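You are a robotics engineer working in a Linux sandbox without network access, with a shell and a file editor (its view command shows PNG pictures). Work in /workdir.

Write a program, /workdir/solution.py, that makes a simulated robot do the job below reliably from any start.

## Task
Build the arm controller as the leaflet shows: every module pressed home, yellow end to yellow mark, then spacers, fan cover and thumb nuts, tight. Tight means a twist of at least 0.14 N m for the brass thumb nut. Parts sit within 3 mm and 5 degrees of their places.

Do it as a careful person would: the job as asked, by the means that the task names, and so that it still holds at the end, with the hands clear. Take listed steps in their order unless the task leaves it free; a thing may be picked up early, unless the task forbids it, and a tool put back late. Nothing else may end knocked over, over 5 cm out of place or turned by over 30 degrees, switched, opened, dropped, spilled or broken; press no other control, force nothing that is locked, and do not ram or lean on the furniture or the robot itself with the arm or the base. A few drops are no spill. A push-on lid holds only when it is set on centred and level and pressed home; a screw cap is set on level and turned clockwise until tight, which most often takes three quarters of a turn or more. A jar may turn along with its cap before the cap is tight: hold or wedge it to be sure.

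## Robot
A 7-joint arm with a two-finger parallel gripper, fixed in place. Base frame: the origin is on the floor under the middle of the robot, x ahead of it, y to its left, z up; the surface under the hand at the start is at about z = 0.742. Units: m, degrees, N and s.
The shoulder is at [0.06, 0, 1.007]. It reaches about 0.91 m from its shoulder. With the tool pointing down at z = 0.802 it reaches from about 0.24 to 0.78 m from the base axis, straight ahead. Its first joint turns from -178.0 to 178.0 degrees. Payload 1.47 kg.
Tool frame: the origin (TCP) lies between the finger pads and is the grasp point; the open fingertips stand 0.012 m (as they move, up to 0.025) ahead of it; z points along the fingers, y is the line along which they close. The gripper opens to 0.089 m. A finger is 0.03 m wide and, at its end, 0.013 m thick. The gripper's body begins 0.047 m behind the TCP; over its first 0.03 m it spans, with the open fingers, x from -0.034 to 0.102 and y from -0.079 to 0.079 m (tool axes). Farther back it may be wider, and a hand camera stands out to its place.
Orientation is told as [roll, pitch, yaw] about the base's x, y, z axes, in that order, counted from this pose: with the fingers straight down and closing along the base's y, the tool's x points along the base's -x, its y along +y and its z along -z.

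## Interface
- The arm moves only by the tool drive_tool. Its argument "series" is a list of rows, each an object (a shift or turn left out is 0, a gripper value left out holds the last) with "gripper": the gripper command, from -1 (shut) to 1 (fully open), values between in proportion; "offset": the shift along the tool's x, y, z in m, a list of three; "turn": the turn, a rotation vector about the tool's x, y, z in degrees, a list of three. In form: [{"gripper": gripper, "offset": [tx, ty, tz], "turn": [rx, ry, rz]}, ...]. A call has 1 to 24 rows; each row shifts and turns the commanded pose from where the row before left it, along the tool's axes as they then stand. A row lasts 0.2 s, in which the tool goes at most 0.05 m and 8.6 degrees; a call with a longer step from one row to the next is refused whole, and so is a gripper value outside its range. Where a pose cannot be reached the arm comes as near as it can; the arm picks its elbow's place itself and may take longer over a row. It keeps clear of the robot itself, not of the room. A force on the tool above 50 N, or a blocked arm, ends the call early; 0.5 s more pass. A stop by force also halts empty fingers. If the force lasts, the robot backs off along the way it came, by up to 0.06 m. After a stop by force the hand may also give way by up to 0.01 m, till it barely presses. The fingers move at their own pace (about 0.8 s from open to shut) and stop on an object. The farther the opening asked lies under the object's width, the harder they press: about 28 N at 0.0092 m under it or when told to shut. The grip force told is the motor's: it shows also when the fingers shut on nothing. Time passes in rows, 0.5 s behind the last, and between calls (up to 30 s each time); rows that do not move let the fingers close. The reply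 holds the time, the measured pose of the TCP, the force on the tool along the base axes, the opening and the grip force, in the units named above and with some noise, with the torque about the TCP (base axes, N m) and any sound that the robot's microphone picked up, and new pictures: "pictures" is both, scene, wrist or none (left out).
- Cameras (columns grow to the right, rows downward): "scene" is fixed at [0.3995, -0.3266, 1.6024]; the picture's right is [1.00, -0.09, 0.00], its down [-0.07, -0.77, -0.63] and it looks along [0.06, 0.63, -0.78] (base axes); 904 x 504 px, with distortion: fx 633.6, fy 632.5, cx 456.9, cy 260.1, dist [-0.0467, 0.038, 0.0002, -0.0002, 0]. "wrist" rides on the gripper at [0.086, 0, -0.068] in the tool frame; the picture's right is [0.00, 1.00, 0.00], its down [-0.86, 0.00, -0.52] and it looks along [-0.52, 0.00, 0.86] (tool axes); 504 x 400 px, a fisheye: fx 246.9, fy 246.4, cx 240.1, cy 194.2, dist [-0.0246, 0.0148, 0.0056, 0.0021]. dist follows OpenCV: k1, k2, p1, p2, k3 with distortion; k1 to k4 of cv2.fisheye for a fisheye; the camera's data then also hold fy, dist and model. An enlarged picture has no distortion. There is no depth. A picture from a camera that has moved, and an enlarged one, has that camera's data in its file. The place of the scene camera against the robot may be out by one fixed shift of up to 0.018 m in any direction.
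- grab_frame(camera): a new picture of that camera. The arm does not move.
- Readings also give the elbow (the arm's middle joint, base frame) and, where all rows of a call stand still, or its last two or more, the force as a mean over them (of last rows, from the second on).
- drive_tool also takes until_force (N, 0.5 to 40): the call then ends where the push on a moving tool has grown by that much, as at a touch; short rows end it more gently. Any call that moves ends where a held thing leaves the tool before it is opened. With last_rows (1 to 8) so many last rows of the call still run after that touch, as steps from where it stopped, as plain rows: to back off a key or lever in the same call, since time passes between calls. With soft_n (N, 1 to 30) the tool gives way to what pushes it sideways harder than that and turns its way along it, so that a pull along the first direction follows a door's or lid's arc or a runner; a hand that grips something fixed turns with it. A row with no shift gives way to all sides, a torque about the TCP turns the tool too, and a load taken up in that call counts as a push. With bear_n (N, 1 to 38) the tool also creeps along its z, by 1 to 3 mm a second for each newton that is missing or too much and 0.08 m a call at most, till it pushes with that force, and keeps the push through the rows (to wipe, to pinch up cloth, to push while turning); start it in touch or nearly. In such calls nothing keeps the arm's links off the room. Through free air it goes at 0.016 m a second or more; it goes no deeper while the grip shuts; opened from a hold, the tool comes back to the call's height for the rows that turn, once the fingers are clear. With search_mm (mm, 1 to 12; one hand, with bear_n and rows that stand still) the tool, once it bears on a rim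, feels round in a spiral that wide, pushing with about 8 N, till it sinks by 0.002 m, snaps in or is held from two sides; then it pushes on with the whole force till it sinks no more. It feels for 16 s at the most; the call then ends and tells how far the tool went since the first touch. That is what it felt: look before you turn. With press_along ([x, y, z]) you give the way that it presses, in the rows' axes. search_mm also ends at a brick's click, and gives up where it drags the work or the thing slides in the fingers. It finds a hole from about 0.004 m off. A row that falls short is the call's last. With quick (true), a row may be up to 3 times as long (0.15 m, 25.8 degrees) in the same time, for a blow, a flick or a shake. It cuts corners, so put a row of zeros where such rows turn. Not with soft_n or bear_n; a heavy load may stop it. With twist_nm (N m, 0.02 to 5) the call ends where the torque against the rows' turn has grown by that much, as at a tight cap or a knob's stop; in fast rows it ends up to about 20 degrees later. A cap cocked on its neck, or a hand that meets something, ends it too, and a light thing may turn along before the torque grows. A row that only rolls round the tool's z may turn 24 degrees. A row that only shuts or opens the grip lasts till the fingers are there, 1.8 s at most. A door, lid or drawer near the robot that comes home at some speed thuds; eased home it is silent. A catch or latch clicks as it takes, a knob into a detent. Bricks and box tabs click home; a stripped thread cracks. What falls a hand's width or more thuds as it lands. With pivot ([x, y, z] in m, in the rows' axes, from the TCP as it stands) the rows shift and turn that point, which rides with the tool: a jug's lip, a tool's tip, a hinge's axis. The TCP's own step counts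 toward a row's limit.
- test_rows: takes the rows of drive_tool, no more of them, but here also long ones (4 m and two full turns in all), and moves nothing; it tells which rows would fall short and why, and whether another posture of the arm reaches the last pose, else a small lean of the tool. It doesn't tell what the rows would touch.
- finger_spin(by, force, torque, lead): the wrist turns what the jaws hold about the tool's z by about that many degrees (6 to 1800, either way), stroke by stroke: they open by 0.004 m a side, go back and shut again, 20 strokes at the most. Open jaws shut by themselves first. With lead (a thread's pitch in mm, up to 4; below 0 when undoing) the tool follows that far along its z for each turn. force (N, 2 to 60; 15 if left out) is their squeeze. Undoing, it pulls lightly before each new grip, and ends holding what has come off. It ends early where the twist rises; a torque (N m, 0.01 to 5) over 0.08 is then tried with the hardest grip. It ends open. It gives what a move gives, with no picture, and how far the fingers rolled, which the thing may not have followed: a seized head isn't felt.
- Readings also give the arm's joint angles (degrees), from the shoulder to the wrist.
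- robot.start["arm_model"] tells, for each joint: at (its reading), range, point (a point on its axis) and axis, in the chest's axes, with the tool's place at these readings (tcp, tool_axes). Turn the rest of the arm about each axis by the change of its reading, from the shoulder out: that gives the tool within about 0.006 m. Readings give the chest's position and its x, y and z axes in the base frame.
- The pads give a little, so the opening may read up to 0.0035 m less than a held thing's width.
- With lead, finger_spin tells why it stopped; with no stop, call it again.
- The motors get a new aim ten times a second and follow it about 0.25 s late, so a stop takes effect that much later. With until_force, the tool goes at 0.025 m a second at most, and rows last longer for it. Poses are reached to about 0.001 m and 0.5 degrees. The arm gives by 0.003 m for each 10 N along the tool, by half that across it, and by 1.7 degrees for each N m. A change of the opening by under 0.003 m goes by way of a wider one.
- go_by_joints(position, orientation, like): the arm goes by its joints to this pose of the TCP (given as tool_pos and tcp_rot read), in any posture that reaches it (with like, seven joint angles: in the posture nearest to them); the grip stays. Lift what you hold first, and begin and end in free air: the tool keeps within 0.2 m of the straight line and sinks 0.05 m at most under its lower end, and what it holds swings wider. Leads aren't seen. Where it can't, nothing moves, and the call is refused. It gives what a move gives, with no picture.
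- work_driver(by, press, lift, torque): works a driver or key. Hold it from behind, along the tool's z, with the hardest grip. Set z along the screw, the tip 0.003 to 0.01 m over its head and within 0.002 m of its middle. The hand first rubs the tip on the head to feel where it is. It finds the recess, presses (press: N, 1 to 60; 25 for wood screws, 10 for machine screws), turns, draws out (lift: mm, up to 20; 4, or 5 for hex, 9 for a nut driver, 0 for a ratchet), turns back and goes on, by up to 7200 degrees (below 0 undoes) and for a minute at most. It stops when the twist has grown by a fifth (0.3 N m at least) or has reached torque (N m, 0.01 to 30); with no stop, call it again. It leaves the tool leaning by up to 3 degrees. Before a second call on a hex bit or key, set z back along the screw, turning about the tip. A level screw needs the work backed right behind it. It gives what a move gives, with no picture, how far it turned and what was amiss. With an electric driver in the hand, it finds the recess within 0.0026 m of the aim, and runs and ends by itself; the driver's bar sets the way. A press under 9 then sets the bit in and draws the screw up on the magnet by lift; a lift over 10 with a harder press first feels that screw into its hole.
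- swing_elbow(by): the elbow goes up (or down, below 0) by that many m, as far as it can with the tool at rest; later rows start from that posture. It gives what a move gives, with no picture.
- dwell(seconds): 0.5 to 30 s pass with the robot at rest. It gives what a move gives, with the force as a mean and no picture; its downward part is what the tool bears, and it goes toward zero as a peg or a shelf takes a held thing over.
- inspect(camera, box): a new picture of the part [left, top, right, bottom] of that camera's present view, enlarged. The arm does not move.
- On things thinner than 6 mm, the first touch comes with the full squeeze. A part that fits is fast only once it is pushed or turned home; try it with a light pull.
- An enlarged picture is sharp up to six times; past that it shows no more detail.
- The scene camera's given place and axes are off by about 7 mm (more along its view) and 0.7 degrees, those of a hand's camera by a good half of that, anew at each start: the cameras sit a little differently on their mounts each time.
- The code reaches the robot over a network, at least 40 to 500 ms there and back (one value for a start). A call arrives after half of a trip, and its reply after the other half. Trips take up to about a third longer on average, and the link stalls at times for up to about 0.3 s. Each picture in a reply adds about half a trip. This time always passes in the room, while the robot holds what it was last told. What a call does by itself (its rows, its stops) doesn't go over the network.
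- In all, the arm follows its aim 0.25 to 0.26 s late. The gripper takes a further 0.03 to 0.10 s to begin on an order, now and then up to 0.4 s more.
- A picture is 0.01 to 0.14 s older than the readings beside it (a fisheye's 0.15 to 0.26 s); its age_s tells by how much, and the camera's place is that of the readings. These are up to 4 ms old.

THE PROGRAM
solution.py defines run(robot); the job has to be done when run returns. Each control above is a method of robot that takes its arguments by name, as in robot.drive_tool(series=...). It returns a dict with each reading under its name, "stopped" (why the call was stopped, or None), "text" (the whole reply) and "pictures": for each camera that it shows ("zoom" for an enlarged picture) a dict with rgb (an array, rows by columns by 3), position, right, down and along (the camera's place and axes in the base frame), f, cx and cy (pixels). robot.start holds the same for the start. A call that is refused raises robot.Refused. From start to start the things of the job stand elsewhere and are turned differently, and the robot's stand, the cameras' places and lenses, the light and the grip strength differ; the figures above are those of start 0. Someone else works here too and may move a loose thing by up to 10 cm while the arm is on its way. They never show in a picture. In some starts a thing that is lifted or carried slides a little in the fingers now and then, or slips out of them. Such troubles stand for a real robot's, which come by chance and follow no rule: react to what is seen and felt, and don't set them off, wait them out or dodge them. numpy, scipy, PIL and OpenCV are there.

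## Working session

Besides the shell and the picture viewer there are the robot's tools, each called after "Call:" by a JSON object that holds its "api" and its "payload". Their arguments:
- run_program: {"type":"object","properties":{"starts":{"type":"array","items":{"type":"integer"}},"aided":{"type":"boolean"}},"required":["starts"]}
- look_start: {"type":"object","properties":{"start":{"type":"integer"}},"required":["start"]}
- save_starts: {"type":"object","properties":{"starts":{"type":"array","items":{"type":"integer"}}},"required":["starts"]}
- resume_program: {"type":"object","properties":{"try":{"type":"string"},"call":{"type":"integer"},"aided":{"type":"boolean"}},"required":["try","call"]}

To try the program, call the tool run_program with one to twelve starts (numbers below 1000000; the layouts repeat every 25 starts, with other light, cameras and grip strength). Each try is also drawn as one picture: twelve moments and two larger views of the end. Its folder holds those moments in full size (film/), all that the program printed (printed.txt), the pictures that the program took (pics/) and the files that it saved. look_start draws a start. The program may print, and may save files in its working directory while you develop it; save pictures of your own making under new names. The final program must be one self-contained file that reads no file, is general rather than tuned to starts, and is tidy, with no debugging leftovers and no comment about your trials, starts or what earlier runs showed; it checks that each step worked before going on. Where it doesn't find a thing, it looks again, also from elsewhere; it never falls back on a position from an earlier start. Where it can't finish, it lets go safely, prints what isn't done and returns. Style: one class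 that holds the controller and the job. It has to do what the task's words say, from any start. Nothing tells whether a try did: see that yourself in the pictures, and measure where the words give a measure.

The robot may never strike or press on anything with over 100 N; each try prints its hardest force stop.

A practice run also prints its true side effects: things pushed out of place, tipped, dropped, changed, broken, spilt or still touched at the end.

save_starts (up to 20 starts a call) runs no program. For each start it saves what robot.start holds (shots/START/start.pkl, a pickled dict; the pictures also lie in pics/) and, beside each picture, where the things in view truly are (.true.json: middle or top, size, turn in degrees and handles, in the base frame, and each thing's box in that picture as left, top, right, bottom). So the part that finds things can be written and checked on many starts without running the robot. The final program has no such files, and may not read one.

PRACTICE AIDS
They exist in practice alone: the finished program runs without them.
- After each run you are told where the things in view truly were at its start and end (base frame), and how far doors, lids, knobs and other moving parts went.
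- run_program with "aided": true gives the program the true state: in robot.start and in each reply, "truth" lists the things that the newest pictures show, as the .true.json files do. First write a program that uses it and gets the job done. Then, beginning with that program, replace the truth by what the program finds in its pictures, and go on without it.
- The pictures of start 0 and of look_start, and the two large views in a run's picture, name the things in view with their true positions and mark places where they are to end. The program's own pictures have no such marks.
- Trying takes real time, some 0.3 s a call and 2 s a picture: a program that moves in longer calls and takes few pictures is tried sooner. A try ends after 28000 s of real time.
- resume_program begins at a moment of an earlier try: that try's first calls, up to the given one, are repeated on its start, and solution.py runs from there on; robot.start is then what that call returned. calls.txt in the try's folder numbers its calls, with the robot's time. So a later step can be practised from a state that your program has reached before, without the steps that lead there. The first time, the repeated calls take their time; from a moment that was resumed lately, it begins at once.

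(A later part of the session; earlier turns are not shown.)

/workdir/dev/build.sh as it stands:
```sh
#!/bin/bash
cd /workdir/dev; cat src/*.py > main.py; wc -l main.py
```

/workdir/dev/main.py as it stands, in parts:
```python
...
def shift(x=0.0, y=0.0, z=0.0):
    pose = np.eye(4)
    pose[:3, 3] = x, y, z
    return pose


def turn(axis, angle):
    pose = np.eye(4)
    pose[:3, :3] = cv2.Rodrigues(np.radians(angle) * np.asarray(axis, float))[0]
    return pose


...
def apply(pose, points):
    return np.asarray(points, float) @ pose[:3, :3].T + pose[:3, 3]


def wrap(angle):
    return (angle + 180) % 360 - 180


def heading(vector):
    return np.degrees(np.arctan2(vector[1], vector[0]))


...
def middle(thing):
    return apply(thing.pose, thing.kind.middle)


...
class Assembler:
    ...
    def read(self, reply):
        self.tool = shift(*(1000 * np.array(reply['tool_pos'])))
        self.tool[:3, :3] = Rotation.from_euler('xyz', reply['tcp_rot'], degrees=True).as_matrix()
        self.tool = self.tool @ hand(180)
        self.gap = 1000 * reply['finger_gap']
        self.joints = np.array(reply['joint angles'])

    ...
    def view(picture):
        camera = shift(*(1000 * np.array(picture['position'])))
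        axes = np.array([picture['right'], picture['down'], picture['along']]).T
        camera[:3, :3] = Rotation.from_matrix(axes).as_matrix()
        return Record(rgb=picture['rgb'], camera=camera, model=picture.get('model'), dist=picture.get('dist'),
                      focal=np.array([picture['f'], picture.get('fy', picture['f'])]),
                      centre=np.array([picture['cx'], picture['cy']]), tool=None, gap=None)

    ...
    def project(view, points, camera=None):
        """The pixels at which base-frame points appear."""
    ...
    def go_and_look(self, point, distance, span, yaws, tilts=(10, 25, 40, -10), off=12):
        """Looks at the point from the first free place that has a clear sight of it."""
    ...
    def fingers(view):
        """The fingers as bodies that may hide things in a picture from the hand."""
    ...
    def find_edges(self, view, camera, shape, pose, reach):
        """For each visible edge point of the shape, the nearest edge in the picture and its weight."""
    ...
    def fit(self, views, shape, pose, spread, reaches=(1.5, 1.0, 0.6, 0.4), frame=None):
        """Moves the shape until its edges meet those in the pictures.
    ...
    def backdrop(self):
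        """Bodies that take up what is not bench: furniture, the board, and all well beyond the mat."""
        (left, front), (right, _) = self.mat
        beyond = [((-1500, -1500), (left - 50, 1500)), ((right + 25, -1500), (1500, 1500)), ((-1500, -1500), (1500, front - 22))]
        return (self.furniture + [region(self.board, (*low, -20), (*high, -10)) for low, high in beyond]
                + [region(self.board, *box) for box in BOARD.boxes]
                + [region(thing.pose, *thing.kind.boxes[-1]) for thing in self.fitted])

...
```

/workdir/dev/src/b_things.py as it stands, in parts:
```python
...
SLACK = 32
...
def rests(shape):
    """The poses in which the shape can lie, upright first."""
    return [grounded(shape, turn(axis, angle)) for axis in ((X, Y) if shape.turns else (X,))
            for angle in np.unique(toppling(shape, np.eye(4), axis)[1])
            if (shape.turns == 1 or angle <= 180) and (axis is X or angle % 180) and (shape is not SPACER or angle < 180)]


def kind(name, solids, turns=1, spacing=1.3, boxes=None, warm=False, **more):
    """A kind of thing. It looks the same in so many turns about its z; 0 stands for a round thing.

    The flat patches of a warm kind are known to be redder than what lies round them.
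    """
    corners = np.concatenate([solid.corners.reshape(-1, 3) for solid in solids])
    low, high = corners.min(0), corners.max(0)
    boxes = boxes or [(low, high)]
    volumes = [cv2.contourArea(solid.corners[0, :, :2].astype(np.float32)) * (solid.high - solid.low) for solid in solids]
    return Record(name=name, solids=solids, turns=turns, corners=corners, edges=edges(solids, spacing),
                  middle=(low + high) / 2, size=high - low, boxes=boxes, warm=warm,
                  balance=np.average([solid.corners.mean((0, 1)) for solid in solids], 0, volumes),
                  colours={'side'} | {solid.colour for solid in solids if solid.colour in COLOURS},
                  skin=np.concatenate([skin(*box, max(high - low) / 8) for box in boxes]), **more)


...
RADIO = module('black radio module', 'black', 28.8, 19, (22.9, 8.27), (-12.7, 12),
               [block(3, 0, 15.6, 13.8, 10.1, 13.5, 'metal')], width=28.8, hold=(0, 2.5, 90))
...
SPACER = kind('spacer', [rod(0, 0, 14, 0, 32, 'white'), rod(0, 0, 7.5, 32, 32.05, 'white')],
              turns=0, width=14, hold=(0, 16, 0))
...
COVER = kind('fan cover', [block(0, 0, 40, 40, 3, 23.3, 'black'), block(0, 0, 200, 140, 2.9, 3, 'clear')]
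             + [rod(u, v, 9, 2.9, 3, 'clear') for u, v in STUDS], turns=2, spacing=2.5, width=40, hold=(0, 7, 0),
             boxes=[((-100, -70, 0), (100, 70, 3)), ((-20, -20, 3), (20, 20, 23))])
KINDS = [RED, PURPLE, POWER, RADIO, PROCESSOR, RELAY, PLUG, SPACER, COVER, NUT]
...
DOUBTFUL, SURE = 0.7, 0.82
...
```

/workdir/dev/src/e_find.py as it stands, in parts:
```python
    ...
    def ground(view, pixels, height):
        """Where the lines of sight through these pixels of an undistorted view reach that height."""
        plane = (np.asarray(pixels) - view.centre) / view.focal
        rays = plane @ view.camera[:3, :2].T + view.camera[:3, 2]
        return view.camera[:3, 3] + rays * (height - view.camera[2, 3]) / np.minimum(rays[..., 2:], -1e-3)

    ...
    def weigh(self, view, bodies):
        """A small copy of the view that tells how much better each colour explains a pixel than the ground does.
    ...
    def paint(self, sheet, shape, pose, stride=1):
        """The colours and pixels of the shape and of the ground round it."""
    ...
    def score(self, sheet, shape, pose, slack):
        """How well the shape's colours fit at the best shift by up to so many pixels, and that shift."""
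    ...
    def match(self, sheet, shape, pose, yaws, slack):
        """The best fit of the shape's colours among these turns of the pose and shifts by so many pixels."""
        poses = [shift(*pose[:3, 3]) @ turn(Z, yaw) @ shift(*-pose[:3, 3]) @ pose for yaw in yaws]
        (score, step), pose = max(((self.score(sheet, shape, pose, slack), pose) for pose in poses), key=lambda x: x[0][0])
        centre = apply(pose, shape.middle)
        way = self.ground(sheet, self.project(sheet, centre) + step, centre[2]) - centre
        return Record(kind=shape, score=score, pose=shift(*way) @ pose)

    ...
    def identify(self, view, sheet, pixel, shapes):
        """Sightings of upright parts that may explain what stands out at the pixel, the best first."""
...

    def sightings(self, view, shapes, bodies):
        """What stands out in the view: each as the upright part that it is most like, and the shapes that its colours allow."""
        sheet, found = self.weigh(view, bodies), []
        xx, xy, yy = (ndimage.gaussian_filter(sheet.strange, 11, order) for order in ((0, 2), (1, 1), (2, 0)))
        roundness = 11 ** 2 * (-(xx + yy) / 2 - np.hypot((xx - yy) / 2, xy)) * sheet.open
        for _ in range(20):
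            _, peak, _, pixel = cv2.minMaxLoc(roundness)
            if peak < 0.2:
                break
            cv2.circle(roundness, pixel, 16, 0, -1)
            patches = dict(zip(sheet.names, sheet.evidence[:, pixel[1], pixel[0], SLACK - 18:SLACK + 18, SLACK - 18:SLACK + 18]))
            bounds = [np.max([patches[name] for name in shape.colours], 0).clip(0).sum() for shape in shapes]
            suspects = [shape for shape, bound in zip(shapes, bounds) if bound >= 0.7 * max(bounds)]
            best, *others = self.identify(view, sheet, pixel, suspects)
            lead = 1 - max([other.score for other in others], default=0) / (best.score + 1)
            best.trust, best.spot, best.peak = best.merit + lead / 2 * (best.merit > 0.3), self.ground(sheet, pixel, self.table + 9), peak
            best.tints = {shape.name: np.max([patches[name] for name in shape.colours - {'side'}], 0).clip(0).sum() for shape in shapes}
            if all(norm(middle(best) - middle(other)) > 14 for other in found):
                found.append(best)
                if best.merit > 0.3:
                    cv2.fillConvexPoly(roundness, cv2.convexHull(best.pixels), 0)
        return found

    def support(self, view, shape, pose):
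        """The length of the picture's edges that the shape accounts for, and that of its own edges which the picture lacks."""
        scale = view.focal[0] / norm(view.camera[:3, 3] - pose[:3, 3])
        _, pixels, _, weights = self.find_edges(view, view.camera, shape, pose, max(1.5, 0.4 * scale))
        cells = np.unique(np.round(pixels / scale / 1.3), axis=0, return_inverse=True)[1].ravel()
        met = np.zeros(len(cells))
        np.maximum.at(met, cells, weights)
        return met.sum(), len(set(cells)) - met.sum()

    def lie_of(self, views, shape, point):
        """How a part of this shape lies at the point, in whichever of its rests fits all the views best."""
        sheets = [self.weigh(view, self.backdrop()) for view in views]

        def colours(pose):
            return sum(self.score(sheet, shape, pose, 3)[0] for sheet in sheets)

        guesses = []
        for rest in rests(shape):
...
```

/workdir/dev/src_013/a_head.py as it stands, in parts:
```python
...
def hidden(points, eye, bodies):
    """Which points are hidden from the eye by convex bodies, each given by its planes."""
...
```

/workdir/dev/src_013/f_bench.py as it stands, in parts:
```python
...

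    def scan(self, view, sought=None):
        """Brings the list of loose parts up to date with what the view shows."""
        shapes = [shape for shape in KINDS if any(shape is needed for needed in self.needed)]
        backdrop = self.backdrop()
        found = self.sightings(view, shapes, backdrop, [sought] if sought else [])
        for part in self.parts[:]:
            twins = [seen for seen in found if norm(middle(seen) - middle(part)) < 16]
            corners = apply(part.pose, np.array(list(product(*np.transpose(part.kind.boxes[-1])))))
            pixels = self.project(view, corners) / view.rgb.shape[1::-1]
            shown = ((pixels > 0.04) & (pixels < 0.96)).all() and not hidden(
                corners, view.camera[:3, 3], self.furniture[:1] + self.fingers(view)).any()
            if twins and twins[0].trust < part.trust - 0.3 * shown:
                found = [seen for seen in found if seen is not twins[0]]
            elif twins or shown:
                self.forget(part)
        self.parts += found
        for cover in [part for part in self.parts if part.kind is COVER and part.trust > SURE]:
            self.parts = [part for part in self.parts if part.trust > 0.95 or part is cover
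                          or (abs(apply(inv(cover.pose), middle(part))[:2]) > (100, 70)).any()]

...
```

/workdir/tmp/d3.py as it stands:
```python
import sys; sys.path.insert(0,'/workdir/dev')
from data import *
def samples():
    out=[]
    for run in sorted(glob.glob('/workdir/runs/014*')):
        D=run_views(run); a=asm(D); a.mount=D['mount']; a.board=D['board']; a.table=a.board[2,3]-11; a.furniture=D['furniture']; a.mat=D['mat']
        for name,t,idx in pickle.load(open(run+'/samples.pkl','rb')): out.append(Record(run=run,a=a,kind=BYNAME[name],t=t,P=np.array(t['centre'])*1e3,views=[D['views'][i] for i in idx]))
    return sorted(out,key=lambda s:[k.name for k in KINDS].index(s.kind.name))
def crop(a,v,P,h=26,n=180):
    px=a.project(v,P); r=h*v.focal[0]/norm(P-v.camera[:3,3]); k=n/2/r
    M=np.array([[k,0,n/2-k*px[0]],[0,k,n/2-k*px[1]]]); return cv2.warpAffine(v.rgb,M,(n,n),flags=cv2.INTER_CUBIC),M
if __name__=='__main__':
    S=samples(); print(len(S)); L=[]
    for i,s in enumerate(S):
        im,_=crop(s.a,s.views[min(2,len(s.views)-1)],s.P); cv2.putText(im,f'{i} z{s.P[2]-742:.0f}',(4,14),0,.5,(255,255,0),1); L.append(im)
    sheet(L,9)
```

```bash
cd /workdir; python - <<'E'
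p='dev/src/e_find.py'; s=open(p).read()
a=s.index("    def sightings(")
s=s[:a]+'''    def sightings(self, view, shapes, bodies):
        """What stands out in the view, each as the upright part that it is most like.

        The suspects of a sighting are all the shapes that its colours allow.
        """
        sheet, found = self.weigh(view, bodies), []
        xx, xy, yy = (ndimage.gaussian_filter(sheet.strange, 11, order) for order in ((0, 2), (1, 1), (2, 0)))
        roundness = 11 ** 2 * (-(xx + yy) / 2 - np.hypot((xx - yy) / 2, xy)) * sheet.open

        def suspects(pixel, colours, share):
            patches = sheet.evidence[:, pixel[1], pixel[0], SLACK - 18:SLACK + 18, SLACK - 18:SLACK + 18]
            bounds = [patches[[sheet.names.index(name) for name in shape.colours | colours]].max(0).clip(0).sum()
                      for shape in shapes]
            return [shape for shape, bound in zip(shapes, bounds) if bound >= share * max(bounds)]

        for _ in range(20):
            _, peak, _, pixel = cv2.minMaxLoc(roundness)
            if peak < 0.2:
                break
            cv2.circle(roundness, pixel, 16, 0, -1)
            best, *others = self.identify(view, sheet, pixel, suspects(pixel, {'side'}, 0.7))
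            lead = 1 - max([other.score for other in others], default=0) / (best.score + 1)
            best.trust = best.merit + lead / 2 * (best.merit > 0.3)
            best.spot = middle(best) if best.trust > SURE else self.ground(sheet, pixel, self.table + 9)
            best.peak, best.suspects = peak, suspects(pixel, set(), 0.8)
            if all(norm(middle(best) - middle(other)) > 14 for other in found):
                found.append(best)
                if best.merit > 0.3:
                    cv2.fillConvexPoly(roundness, cv2.convexHull(best.pixels), 0)
        return found

    def support(self, view, shape, pose):
        """The length of the shape's edges that the picture shows, and the length that it lacks."""
        scale = view.focal[0] / norm(view.camera[:3, 3] - pose[:3, 3])
        _, pixels, _, weights = self.find_edges(view, view.camera, shape, pose, max(1.5, 0.4 * scale))
        cells = np.unique(np.round(pixels / scale / 1.3), axis=0, return_inverse=True)[1].ravel()
        met = np.zeros(len(cells))
        np.maximum.at(met, cells, weights)
        return met.sum(), len(set(cells)) - met.sum()

    def lie_of(self, views, shapes, point):
        """The part that lies at the point: of these shapes and all their rests, the one that fits the views best."""
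        sheets = [self.weigh(view, self.backdrop()) for view in views]

        def colours(shape, pose):
            return sum(self.score(sheet, shape, pose, 3)[0] for sheet in sheets)

        def fitted(shape, pose, rise, lean, reaches):
            pose = self.fit(views, shape, pose, (2, 2, rise, lean, lean, 6), reaches)[0]
            met, lacking = np.sum([self.support(view, shape, pose) for view in views], 0)
            area = sum((self.paint(sheet, shape, pose)[0] != sheet.names.index('ground')).sum() for sheet in sheets)
            colour = max(0, colours(shape, pose))
            return Record(kind=shape, pose=pose, views=views, score=np.sqrt(colour) * (met - lacking),
                          merit=met / (met + lacking + 1) * min(1, colour / area), met=met, lacking=lacking, ca=colour / area)

        guesses = []
        for shape in shapes:
            for rest in rests(shape):
                poses = [self.match(sheets[0], shape, shift(*point[:2], self.table) @ turn(Z, yaw) @ rest, [0], 18).pose
                         for yaw in range(0, 360, 10 if shape.turns or abs(rest[2, 2]) < 0.9 else 360)]
                scores = np.array([colours(shape, pose) for pose in poses])
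                peaks = np.flatnonzero(scores == ndimage.maximum_filter1d(scores, 7, mode='wrap'))
                guesses += [(scores[k], shape, poses[k]) for k in peaks]
        guesses.sort(key=lambda guess: -guess[0])
        found = [fitted(shape, pose, 0.3, 1.5, (2.5, 1.5, 1, 0.6, 0.5)) for _, shape, pose in guesses[:16 + 8 * len(shapes)]]
        best = max(found, key=attrgetter('score'))
        if best.met < 2.5 * best.lacking:
            leaning = [fitted(part.kind, part.pose, 3, 20, (4, 3, 3, 2, 2, 1.5, 1.5, 1, 0.6, 0.5)) for part in found]
            best = max([best] + [part for part in leaning if part.score > 1.5 * best.score], key=attrgetter('score'))
        return best
'''
open(p,'w').write(s)
p='dev/src/b_things.py'; s=open(p).read()
s=s.replace("colours={'side'} | {solid.colour for","colours={solid.colour for")
open(p,'w').write(s)
E
dev/build.sh
cat > tmp/d9.py <<'E'
import os; os.environ['OMP_NUM_THREADS']=os.environ['OPENBLAS_NUM_THREADS']='1'
from d3 import *
import time
S=samples()
def ok(s,r):
    K=s.kind; tilt=np.degrees(np.arccos(np.clip(r.pose[2,2],-1,1))); d=norm(apply(r.pose,K.middle)-s.P)
    dy=wrap(heading(r.pose[:,0])-s.t['yaw']); dy=min(abs(dy),180-abs(dy)) if K.turns!=1 else abs(dy)
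    return r.kind is K and abs(tilt-s.t['tilt'])<8 and d<2.6 and (dy<8 or not K.turns or abs(r.pose[2,0])>.8)
for i,s in list(enumerate(S))[int(sys.argv[1])::2]:
    if len(s.views)<4: continue
    a=s.a; t=time.time()
    F=a.sightings(s.views[1],KINDS,a.backdrop()); near=min(F,key=lambda f:norm(f.spot[:2]-s.P[:2]))
    sus=[k for k in near.suspects if k is not COVER]
    b=a.lie_of(s.views[1:],sus,near.spot); t=time.time()-t
    # a wrong kind, and a bare spot
    w=a.lie_of(s.views[1:],[k for k in (RADIO,SPACER) if k is not s.kind],near.spot)
    d=lambda b:'%s m%.2f q%.2f ca%.2f'%(b.kind.name[:6],b.merit,b.met/(b.met+b.lacking),b.ca)
    print(i,s.kind.name[:6],s.t['tilt'],len(sus),'OK' if ok(s,b) else 'BAD','tilt%.0f d%.1f'%(np.degrees(np.arccos(np.clip(b.pose[2,2],-1,1))),norm(apply(b.pose,b.kind.middle)-s.P)),d(b),'| wrong',d(w),'r%.2f'%(w.score/b.score),'%.1fs'%t,flush=True)
E
(python tmp/d9.py 0 > tmp/o0 & python tmp/d9.py 1 > tmp/o1; wait); sort -n tmp/o0 tmp/o1
```

```text
1260 main.py
0 red dr 102 4 OK tilt102 d0.8 red dr m0.94 q0.94 ca2.65 | wrong black  m0.57 q0.57 ca1.60 r0.07 5.6s
2 red dr 102 4 OK tilt102 d1.0 red dr m0.82 q0.82 ca2.54 | wrong black  m0.09 q0.60 ca0.15 r0.09 5.3s
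3 red dr 99 4 OK tilt98 d1.1 red dr m0.94 q0.95 ca1.46 | wrong black  m0.18 q0.57 ca0.32 r0.07 5.2s
4 red dr 0 4 OK tilt1 d0.5 red dr m0.98 q0.98 ca1.86 | wrong black  m0.61 q0.69 ca0.88 r0.20 5.4s
5 red dr 102 4 OK tilt101 d0.2 red dr m0.97 q0.97 ca3.42 | wrong black  m0.64 q0.64 ca1.57 r0.21 5.5s
6 red dr 0 4 OK tilt0 d0.3 red dr m0.99 q0.99 ca2.38 | wrong black  m0.64 q0.67 ca0.97 r0.11 5.8s
7 red dr 117 1 OK tilt119 d1.6 red dr m0.34 q0.87 ca0.39 | wrong black  m0.00 q0.57 ca0.00 r0.00 2.6s
8 purple 102 1 OK tilt102 d0.5 purple m0.97 q0.98 ca2.46 | wrong black  m0.35 q0.73 ca0.47 r0.10 2.2s
9 purple 180 2 OK tilt178 d0.6 purple m0.95 q0.95 ca2.76 | wrong black  m0.00 q0.42 ca0.00 r-0.00 3.2s
10 purple 180 2 BAD tilt178 d0.4 purple m0.98 q0.98 ca2.80 | wrong spacer m0.00 q0.41 ca0.00 r-0.00 3.3s
11 purple 102 1 BAD tilt93 d1.9 purple m0.75 q0.75 ca2.89 | wrong black  m0.25 q0.72 ca0.35 r0.15 2.0s
12 purple 117 1 OK tilt116 d1.4 purple m0.82 q0.82 ca2.04 | wrong black  m0.00 q0.42 ca0.00 r-0.00 1.8s
13 purple 0 1 OK tilt0 d0.3 purple m0.97 q0.97 ca2.46 | wrong black  m0.00 q0.66 ca0.00 r0.00 2.1s
14 purple 102 1 OK tilt102 d0.6 purple m0.97 q0.97 ca2.53 | wrong black  m0.05 q0.62 ca0.08 r0.03 2.1s
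15 purple 102 1 OK tilt102 d0.2 purple m0.97 q0.97 ca2.39 | wrong black  m0.18 q0.69 ca0.26 r0.07 1.8s
16 teal p 0 5 OK tilt1 d1.4 teal p m0.92 q0.92 ca2.66 | wrong black  m0.68 q0.68 ca1.13 r0.19 5.9s
17 teal p 121 1 OK tilt121 d1.2 teal p m0.93 q0.93 ca2.01 | wrong black  m0.60 q0.77 ca0.78 r0.22 2.5s
18 teal p 121 1 OK tilt121 d0.5 teal p m0.94 q0.95 ca1.43 | wrong black  m0.58 q0.65 ca0.90 r0.15 2.9s
20 black  180 6 BAD tilt177 d1.5 black  m0.86 q0.87 ca3.33 | wrong spacer m0.57 q0.57 ca1.98 r0.07 5.8s
21 black  180 6 BAD tilt176 d0.7 black  m0.94 q0.94 ca2.97 | wrong spacer m0.58 q0.62 ca0.93 r0.07 7.1s
22 blue p 90 4 OK tilt87 d1.6 blue p m0.81 q0.82 ca1.73 | wrong black  m0.20 q0.65 ca0.31 r0.11 4.8s
24 blue p 0 1 OK tilt0 d0.6 blue p m0.99 q1.00 ca3.07 | wrong black  m0.11 q0.71 ca0.16 r0.07 2.1s
25 blue p 173 1 OK tilt173 d0.9 blue p m0.99 q1.00 ca2.53 | wrong black  m0.14 q0.82 ca0.17 r0.09 2.1s
26 orange 90 1 OK tilt92 d0.5 orange m0.90 q0.90 ca2.66 | wrong black  m0.00 q0.27 ca0.00 r-0.00 1.5s
27 orange 90 1 OK tilt90 d0.5 orange m0.93 q0.94 ca3.31 | wrong black  m0.00 q0.37 ca0.00 r-0.00 1.2s
28 orange 180 1 OK tilt179 d0.7 orange m0.96 q0.97 ca2.45 | wrong black  m0.00 q0.35 ca0.00 r-0.00 1.2s
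29 green  90 1 OK tilt89 d0.8 green  m0.95 q0.96 ca3.99 | wrong black  m0.00 q0.29 ca0.00 r-0.00 1.2s
30 green  90 1 OK tilt89 d0.5 green  m0.92 q0.92 ca4.33 | wrong spacer m0.00 q0.21 ca0.00 r-0.00 1.4s
31 green  63 1 BAD tilt96 d7.0 green  m0.47 q0.47 ca2.91 | wrong black  m0.14 q0.50 ca0.28 r-0.02 2.6s
32 green  180 1 OK tilt179 d0.8 green  m0.94 q0.94 ca4.00 | wrong black  m0.00 q0.45 ca0.00 r-0.00 1.4s
33 green  90 1 OK tilt88 d0.3 green  m0.94 q0.94 ca3.58 | wrong black  m0.00 q0.29 ca0.00 r-0.00 1.3s
34 green  90 1 OK tilt90 d0.2 green  m0.96 q0.96 ca4.22 | wrong spacer m0.00 q0.20 ca0.00 r-0.00 1.1s
35 green  90 1 OK tilt89 d0.5 green  m0.93 q0.94 ca4.84 | wrong black  m0.00 q0.24 ca0.00 r-0.00 1.3s
36 spacer 92 8 OK tilt91 d0.6 spacer m0.97 q0.98 ca4.07 | wrong black  m0.54 q0.55 ca1.32 r0.12 7.0s
37 spacer 90 6 OK tilt90 d0.7 spacer m0.94 q0.94 ca4.93 | wrong black  m0.53 q0.53 ca1.26 r0.06 6.7s
38 spacer 90 6 OK tilt90 d1.5 spacer m0.94 q0.95 ca5.12 | wrong black  m0.42 q0.42 ca1.07 r-0.17 5.8s
39 spacer 0 7 OK tilt0 d0.2 spacer m0.91 q0.91 ca2.60 | wrong black  m0.00 q0.27 ca0.00 r-0.00 5.9s
40 spacer 90 7 OK tilt90 d0.7 spacer m1.00 q1.00 ca5.19 | wrong black  m0.57 q0.57 ca1.25 r0.16 6.4s
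41 spacer 90 6 OK tilt90 d0.6 spacer m0.88 q0.88 ca4.25 | wrong black  m0.45 q0.48 ca0.93 r-0.04 5.9s
```

```bash
cd /workdir; python - <<'E'
p='dev/src/e_find.py'; s=open(p).read()
a=s.index("        best = max(found, key=attrgetter('score'))\n        if best.met <")
s=s[:a]+'''        for angle in (25, 12, 6):
            found.sort(key=attrgetter('score'), reverse=True)
            if found[0].met < 6 * found[0].lacking:
                found += [fitted(part.kind, part.pose @ shift(*part.kind.middle) @ turn(axis, angle) @ shift(*-part.kind.middle),
                                 2, 8, (3, 2.5, 1.5, 1, 0.6, 0.5)) for part in found[:6] for axis in (X, Y, Z, -X, -Y, -Z)]
        return max(found, key=attrgetter('score'))
'''
open(p,'w').write(s)
E
dev/build.sh; sed -i 's/^    # a wrong kind.*/    if b.met>6*b.lacking and ok(s,b) and i%3: continue/' tmp/d9.py
(python tmp/d9.py 0 > tmp/o0 & python tmp/d9.py 1 > tmp/o1; wait); sort -n tmp/o0 tmp/o1
```

```text
1261 main.py
0 red dr 102 4 OK tilt102 d0.8 red dr m0.94 q0.94 ca2.65 | wrong black  m0.37 q0.64 ca0.58 r0.16 4.9s
3 red dr 99 4 OK tilt98 d1.1 red dr m0.94 q0.95 ca1.46 | wrong black  m0.26 q0.64 ca0.41 r0.12 4.7s
6 red dr 0 4 OK tilt0 d0.3 red dr m0.99 q0.99 ca2.38 | wrong black  m0.47 q0.73 ca0.64 r0.16 5.0s
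9 purple 180 2 OK tilt178 d0.6 purple m0.95 q0.95 ca2.76 | wrong black  m0.00 q0.42 ca0.00 r-0.00 3.1s
10 purple 180 2 BAD tilt178 d0.4 purple m0.98 q0.98 ca2.80 | wrong spacer m0.00 q0.41 ca0.00 r-0.00 3.1s
12 purple 117 1 OK tilt125 d1.2 purple m0.89 q0.89 ca1.76 | wrong black  m0.00 q0.42 ca0.00 r-0.00 7.2s
15 purple 102 1 OK tilt102 d0.2 purple m0.97 q0.97 ca2.39 | wrong black  m0.36 q0.70 ca0.52 r0.12 1.8s
18 teal p 121 1 OK tilt121 d0.5 teal p m0.94 q0.95 ca1.43 | wrong black  m0.73 q0.74 ca1.01 r0.30 2.8s
20 black  180 6 BAD tilt177 d1.5 black  m0.86 q0.87 ca3.33 | wrong spacer m0.66 q0.66 ca2.11 r0.17 5.8s
21 black  180 6 BAD tilt176 d0.7 black  m0.94 q0.94 ca2.97 | wrong spacer m0.63 q0.63 ca1.50 r0.09 5.5s
24 blue p 0 1 OK tilt0 d0.6 blue p m0.99 q1.00 ca3.07 | wrong black  m0.15 q0.72 ca0.22 r0.08 2.2s
27 orange 90 1 OK tilt90 d0.5 orange m0.93 q0.94 ca3.31 | wrong black  m0.00 q0.37 ca0.00 r-0.00 1.2s
30 green  90 1 OK tilt89 d0.5 green  m0.92 q0.92 ca4.33 | wrong spacer m0.00 q0.21 ca0.00 r-0.00 1.2s
31 green  63 1 BAD tilt66 d3.2 green  m0.55 q0.55 ca2.66 | wrong black  m0.00 q0.38 ca0.00 r-0.00 6.5s
33 green  90 1 OK tilt88 d0.3 green  m0.94 q0.94 ca3.58 | wrong black  m0.00 q0.29 ca0.00 r-0.00 1.4s
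36 spacer 92 8 OK tilt91 d0.6 spacer m0.97 q0.98 ca4.07 | wrong black  m0.63 q0.63 ca1.37 r0.35 6.7s
39 spacer 0 7 OK tilt0 d0.2 spacer m0.91 q0.91 ca2.60 | wrong black  m0.00 q0.27 ca0.00 r-0.00 5.8s
```

```bash
cd /workdir; python - <<'E'
p='dev/src/e_find.py'; s=open(p).read()
s=s.replace('''            return Record(kind=shape, pose=pose, views=views, score=np.sqrt(colour) * (met - lacking),
                          merit=met / (met + lacking + 1) * min(1, colour / area), met=met, lacking=lacking, ca=colour / area)
''','''            quality = met / (met + lacking + 1)
            return Record(kind=shape, pose=pose, views=views, score=np.sqrt(colour) * (met - lacking), quality=quality,
                          trust=(quality + min(0.3, 0.1 * colour / area)) * (colour > 0.3 * area))
''').replace("if found[0].met < 6 * found[0].lacking:","if found[0].quality < 0.85:")
open(p,'w').write(s)

p='dev/src/f_bench.py'; s=open(p).read()
a=s.index("    def scan(")
s=s[:a]+'''    def scan(self, view):
        """Brings the list of loose parts up to date with what the view shows."""
        found = self.sightings(view, [shape for shape in KINDS if shape in self.needed], self.backdrop())
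        for part in self.parts[:]:
            twins = [seen for seen in found if min(norm(middle(seen) - middle(part)), norm(seen.spot - part.spot)) < 16]
            corners = apply(part.pose, np.array(list(product(*np.transpose(part.kind.boxes[-1])))))
            pixels = self.project(view, corners) / view.rgb.shape[1::-1]
            shown = ((pixels > 0.04) & (pixels < 0.96)).all() and not hidden(
                corners, view.camera[:3, 3], self.furniture[:1] + self.fingers(view)).any()
            if twins and twins[0].trust < part.trust - 0.3 * shown:
                found.remove(twins[0])
            elif twins or shown:
                self.forget(part)
        self.parts += found
        for cover, part in product(self.parts, repeat=2):
            if cover.kind is COVER and cover.trust > SURE and part is not cover and part.trust < 0.95:
                if (abs(apply(inv(cover.pose), part.spot)[:2]) < (100, 70)).all():
                    part.trust = min(part.trust, DOUBTFUL)

    def forget(self, part):
        self.parts = [other for other in self.parts if other is not part]

    def look_over(self, point, distance=330, span=280, side=0):
        """Scans the bench round the point from above."""
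        outward = heading(point - self.shoulder)
        view = self.go_and_look(point, distance, span, outward + side + np.array([0, 45, -45, 90, -90, 135, -135]))
        if view is not None:
            self.scan(view)

    def study(self, sighting):
        """Looks at a sighting from two more sides to tell what it is and how it lies."""
        outward = heading(sighting.spot - self.shoulder)
        views = [self.go_and_look(sighting.spot, 170, 110, outward + side * np.array([55, 35, 75, 0, 110, 140]), (45, 35, 25, 10))
                 for side in (1, -1)]
        shapes = [shape for shape in sighting.suspects if shape is not COVER]
        part = self.lie_of(sighting.views + [view for view in views if view is not None], shapes, sighting.spot)
        if part.pose[2, 2] > 0.995:
            part.pose = shift(*part.pose[:3, 3]) @ turn(Z, heading(part.pose[:, 0]))
        part.spot, part.suspects, part.peak, part.marked = middle(part), shapes, sighting.peak, True
        if part.trust > SURE:
            self.upset.add(part.kind)
            self.forget(sighting)
            self.parts.append(part)
        return part

    def examine(self, point, shape):
        """Looks closely at what lies at the point; gives it if it is surely a part of that shape."""
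        for side in (0, 60):
            self.parts = [part for part in self.parts if norm(part.spot - point) > 1]
            self.look_over(point, *((300, 280) if shape is COVER else (200, 150)), side)
            part = min(self.parts, key=lambda part: norm(part.spot - point), default=None)
            if part is None or norm(part.spot - point) > 25 or not part.views:
                return None
            sure = part.trust > SURE and part.marked
            if shape is not COVER and shape in part.suspects and (shape in self.upset or side and not sure):
                part = self.study(part)
                sure = part.trust > SURE
                side = True
            if sure or side:
                return part if sure and part.kind is shape else None
            point = part.spot

    def locate(self, shape):
        """Finds a loose part of this shape, searching outward from where one was last seen.

        A part that has just been dropped is sought first where nothing lay before.
        """
        def known(part):
            return part.kind is shape and part.trust > SURE

        def remoteness(part):
            return norm(part.spot - point) if known(part) else 1000 + (norm(part.spot - point) + 100) / part.peak

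        point, dropped, self.dropped = self.last_seen, self.dropped, False
        visited = [part.spot for part in self.parts if dropped or part.trust > SURE and not known(part)]
        places = [point] + sorted(self.tiles, key=lambda tile: norm(tile - point))
        for side, place in product((0, 50, -50), places):
            for _ in range(6):
                leads = [part for part in self.parts if (part.kind is shape or shape in part.suspects)
                         and all(norm(part.spot - spot) > 12 for spot in visited)]
                if not leads:
                    break
                lead = min(leads, key=remoteness)
                visited.append(lead.spot)
                part = self.examine(lead.spot, shape)
                if part is not None:
                    self.last_seen = part.spot
                    return part
                if known(lead):
                    self.look_over(lead.spot)
            self.look_over(place, side=side)
            visited = [] if place is places[-1] else visited
        raise LookupError(f'no {shape.name} was found')
'''
open(p,'w').write(s)
E
grep -n "Record" dev/src/a_head.py
```

```text
7:from types import SimpleNamespace as Record
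71:    return Record(corners=corners, planes=np.r_[walls, [[0, 0, 1, -high], [0, 0, -1, low]]],
```

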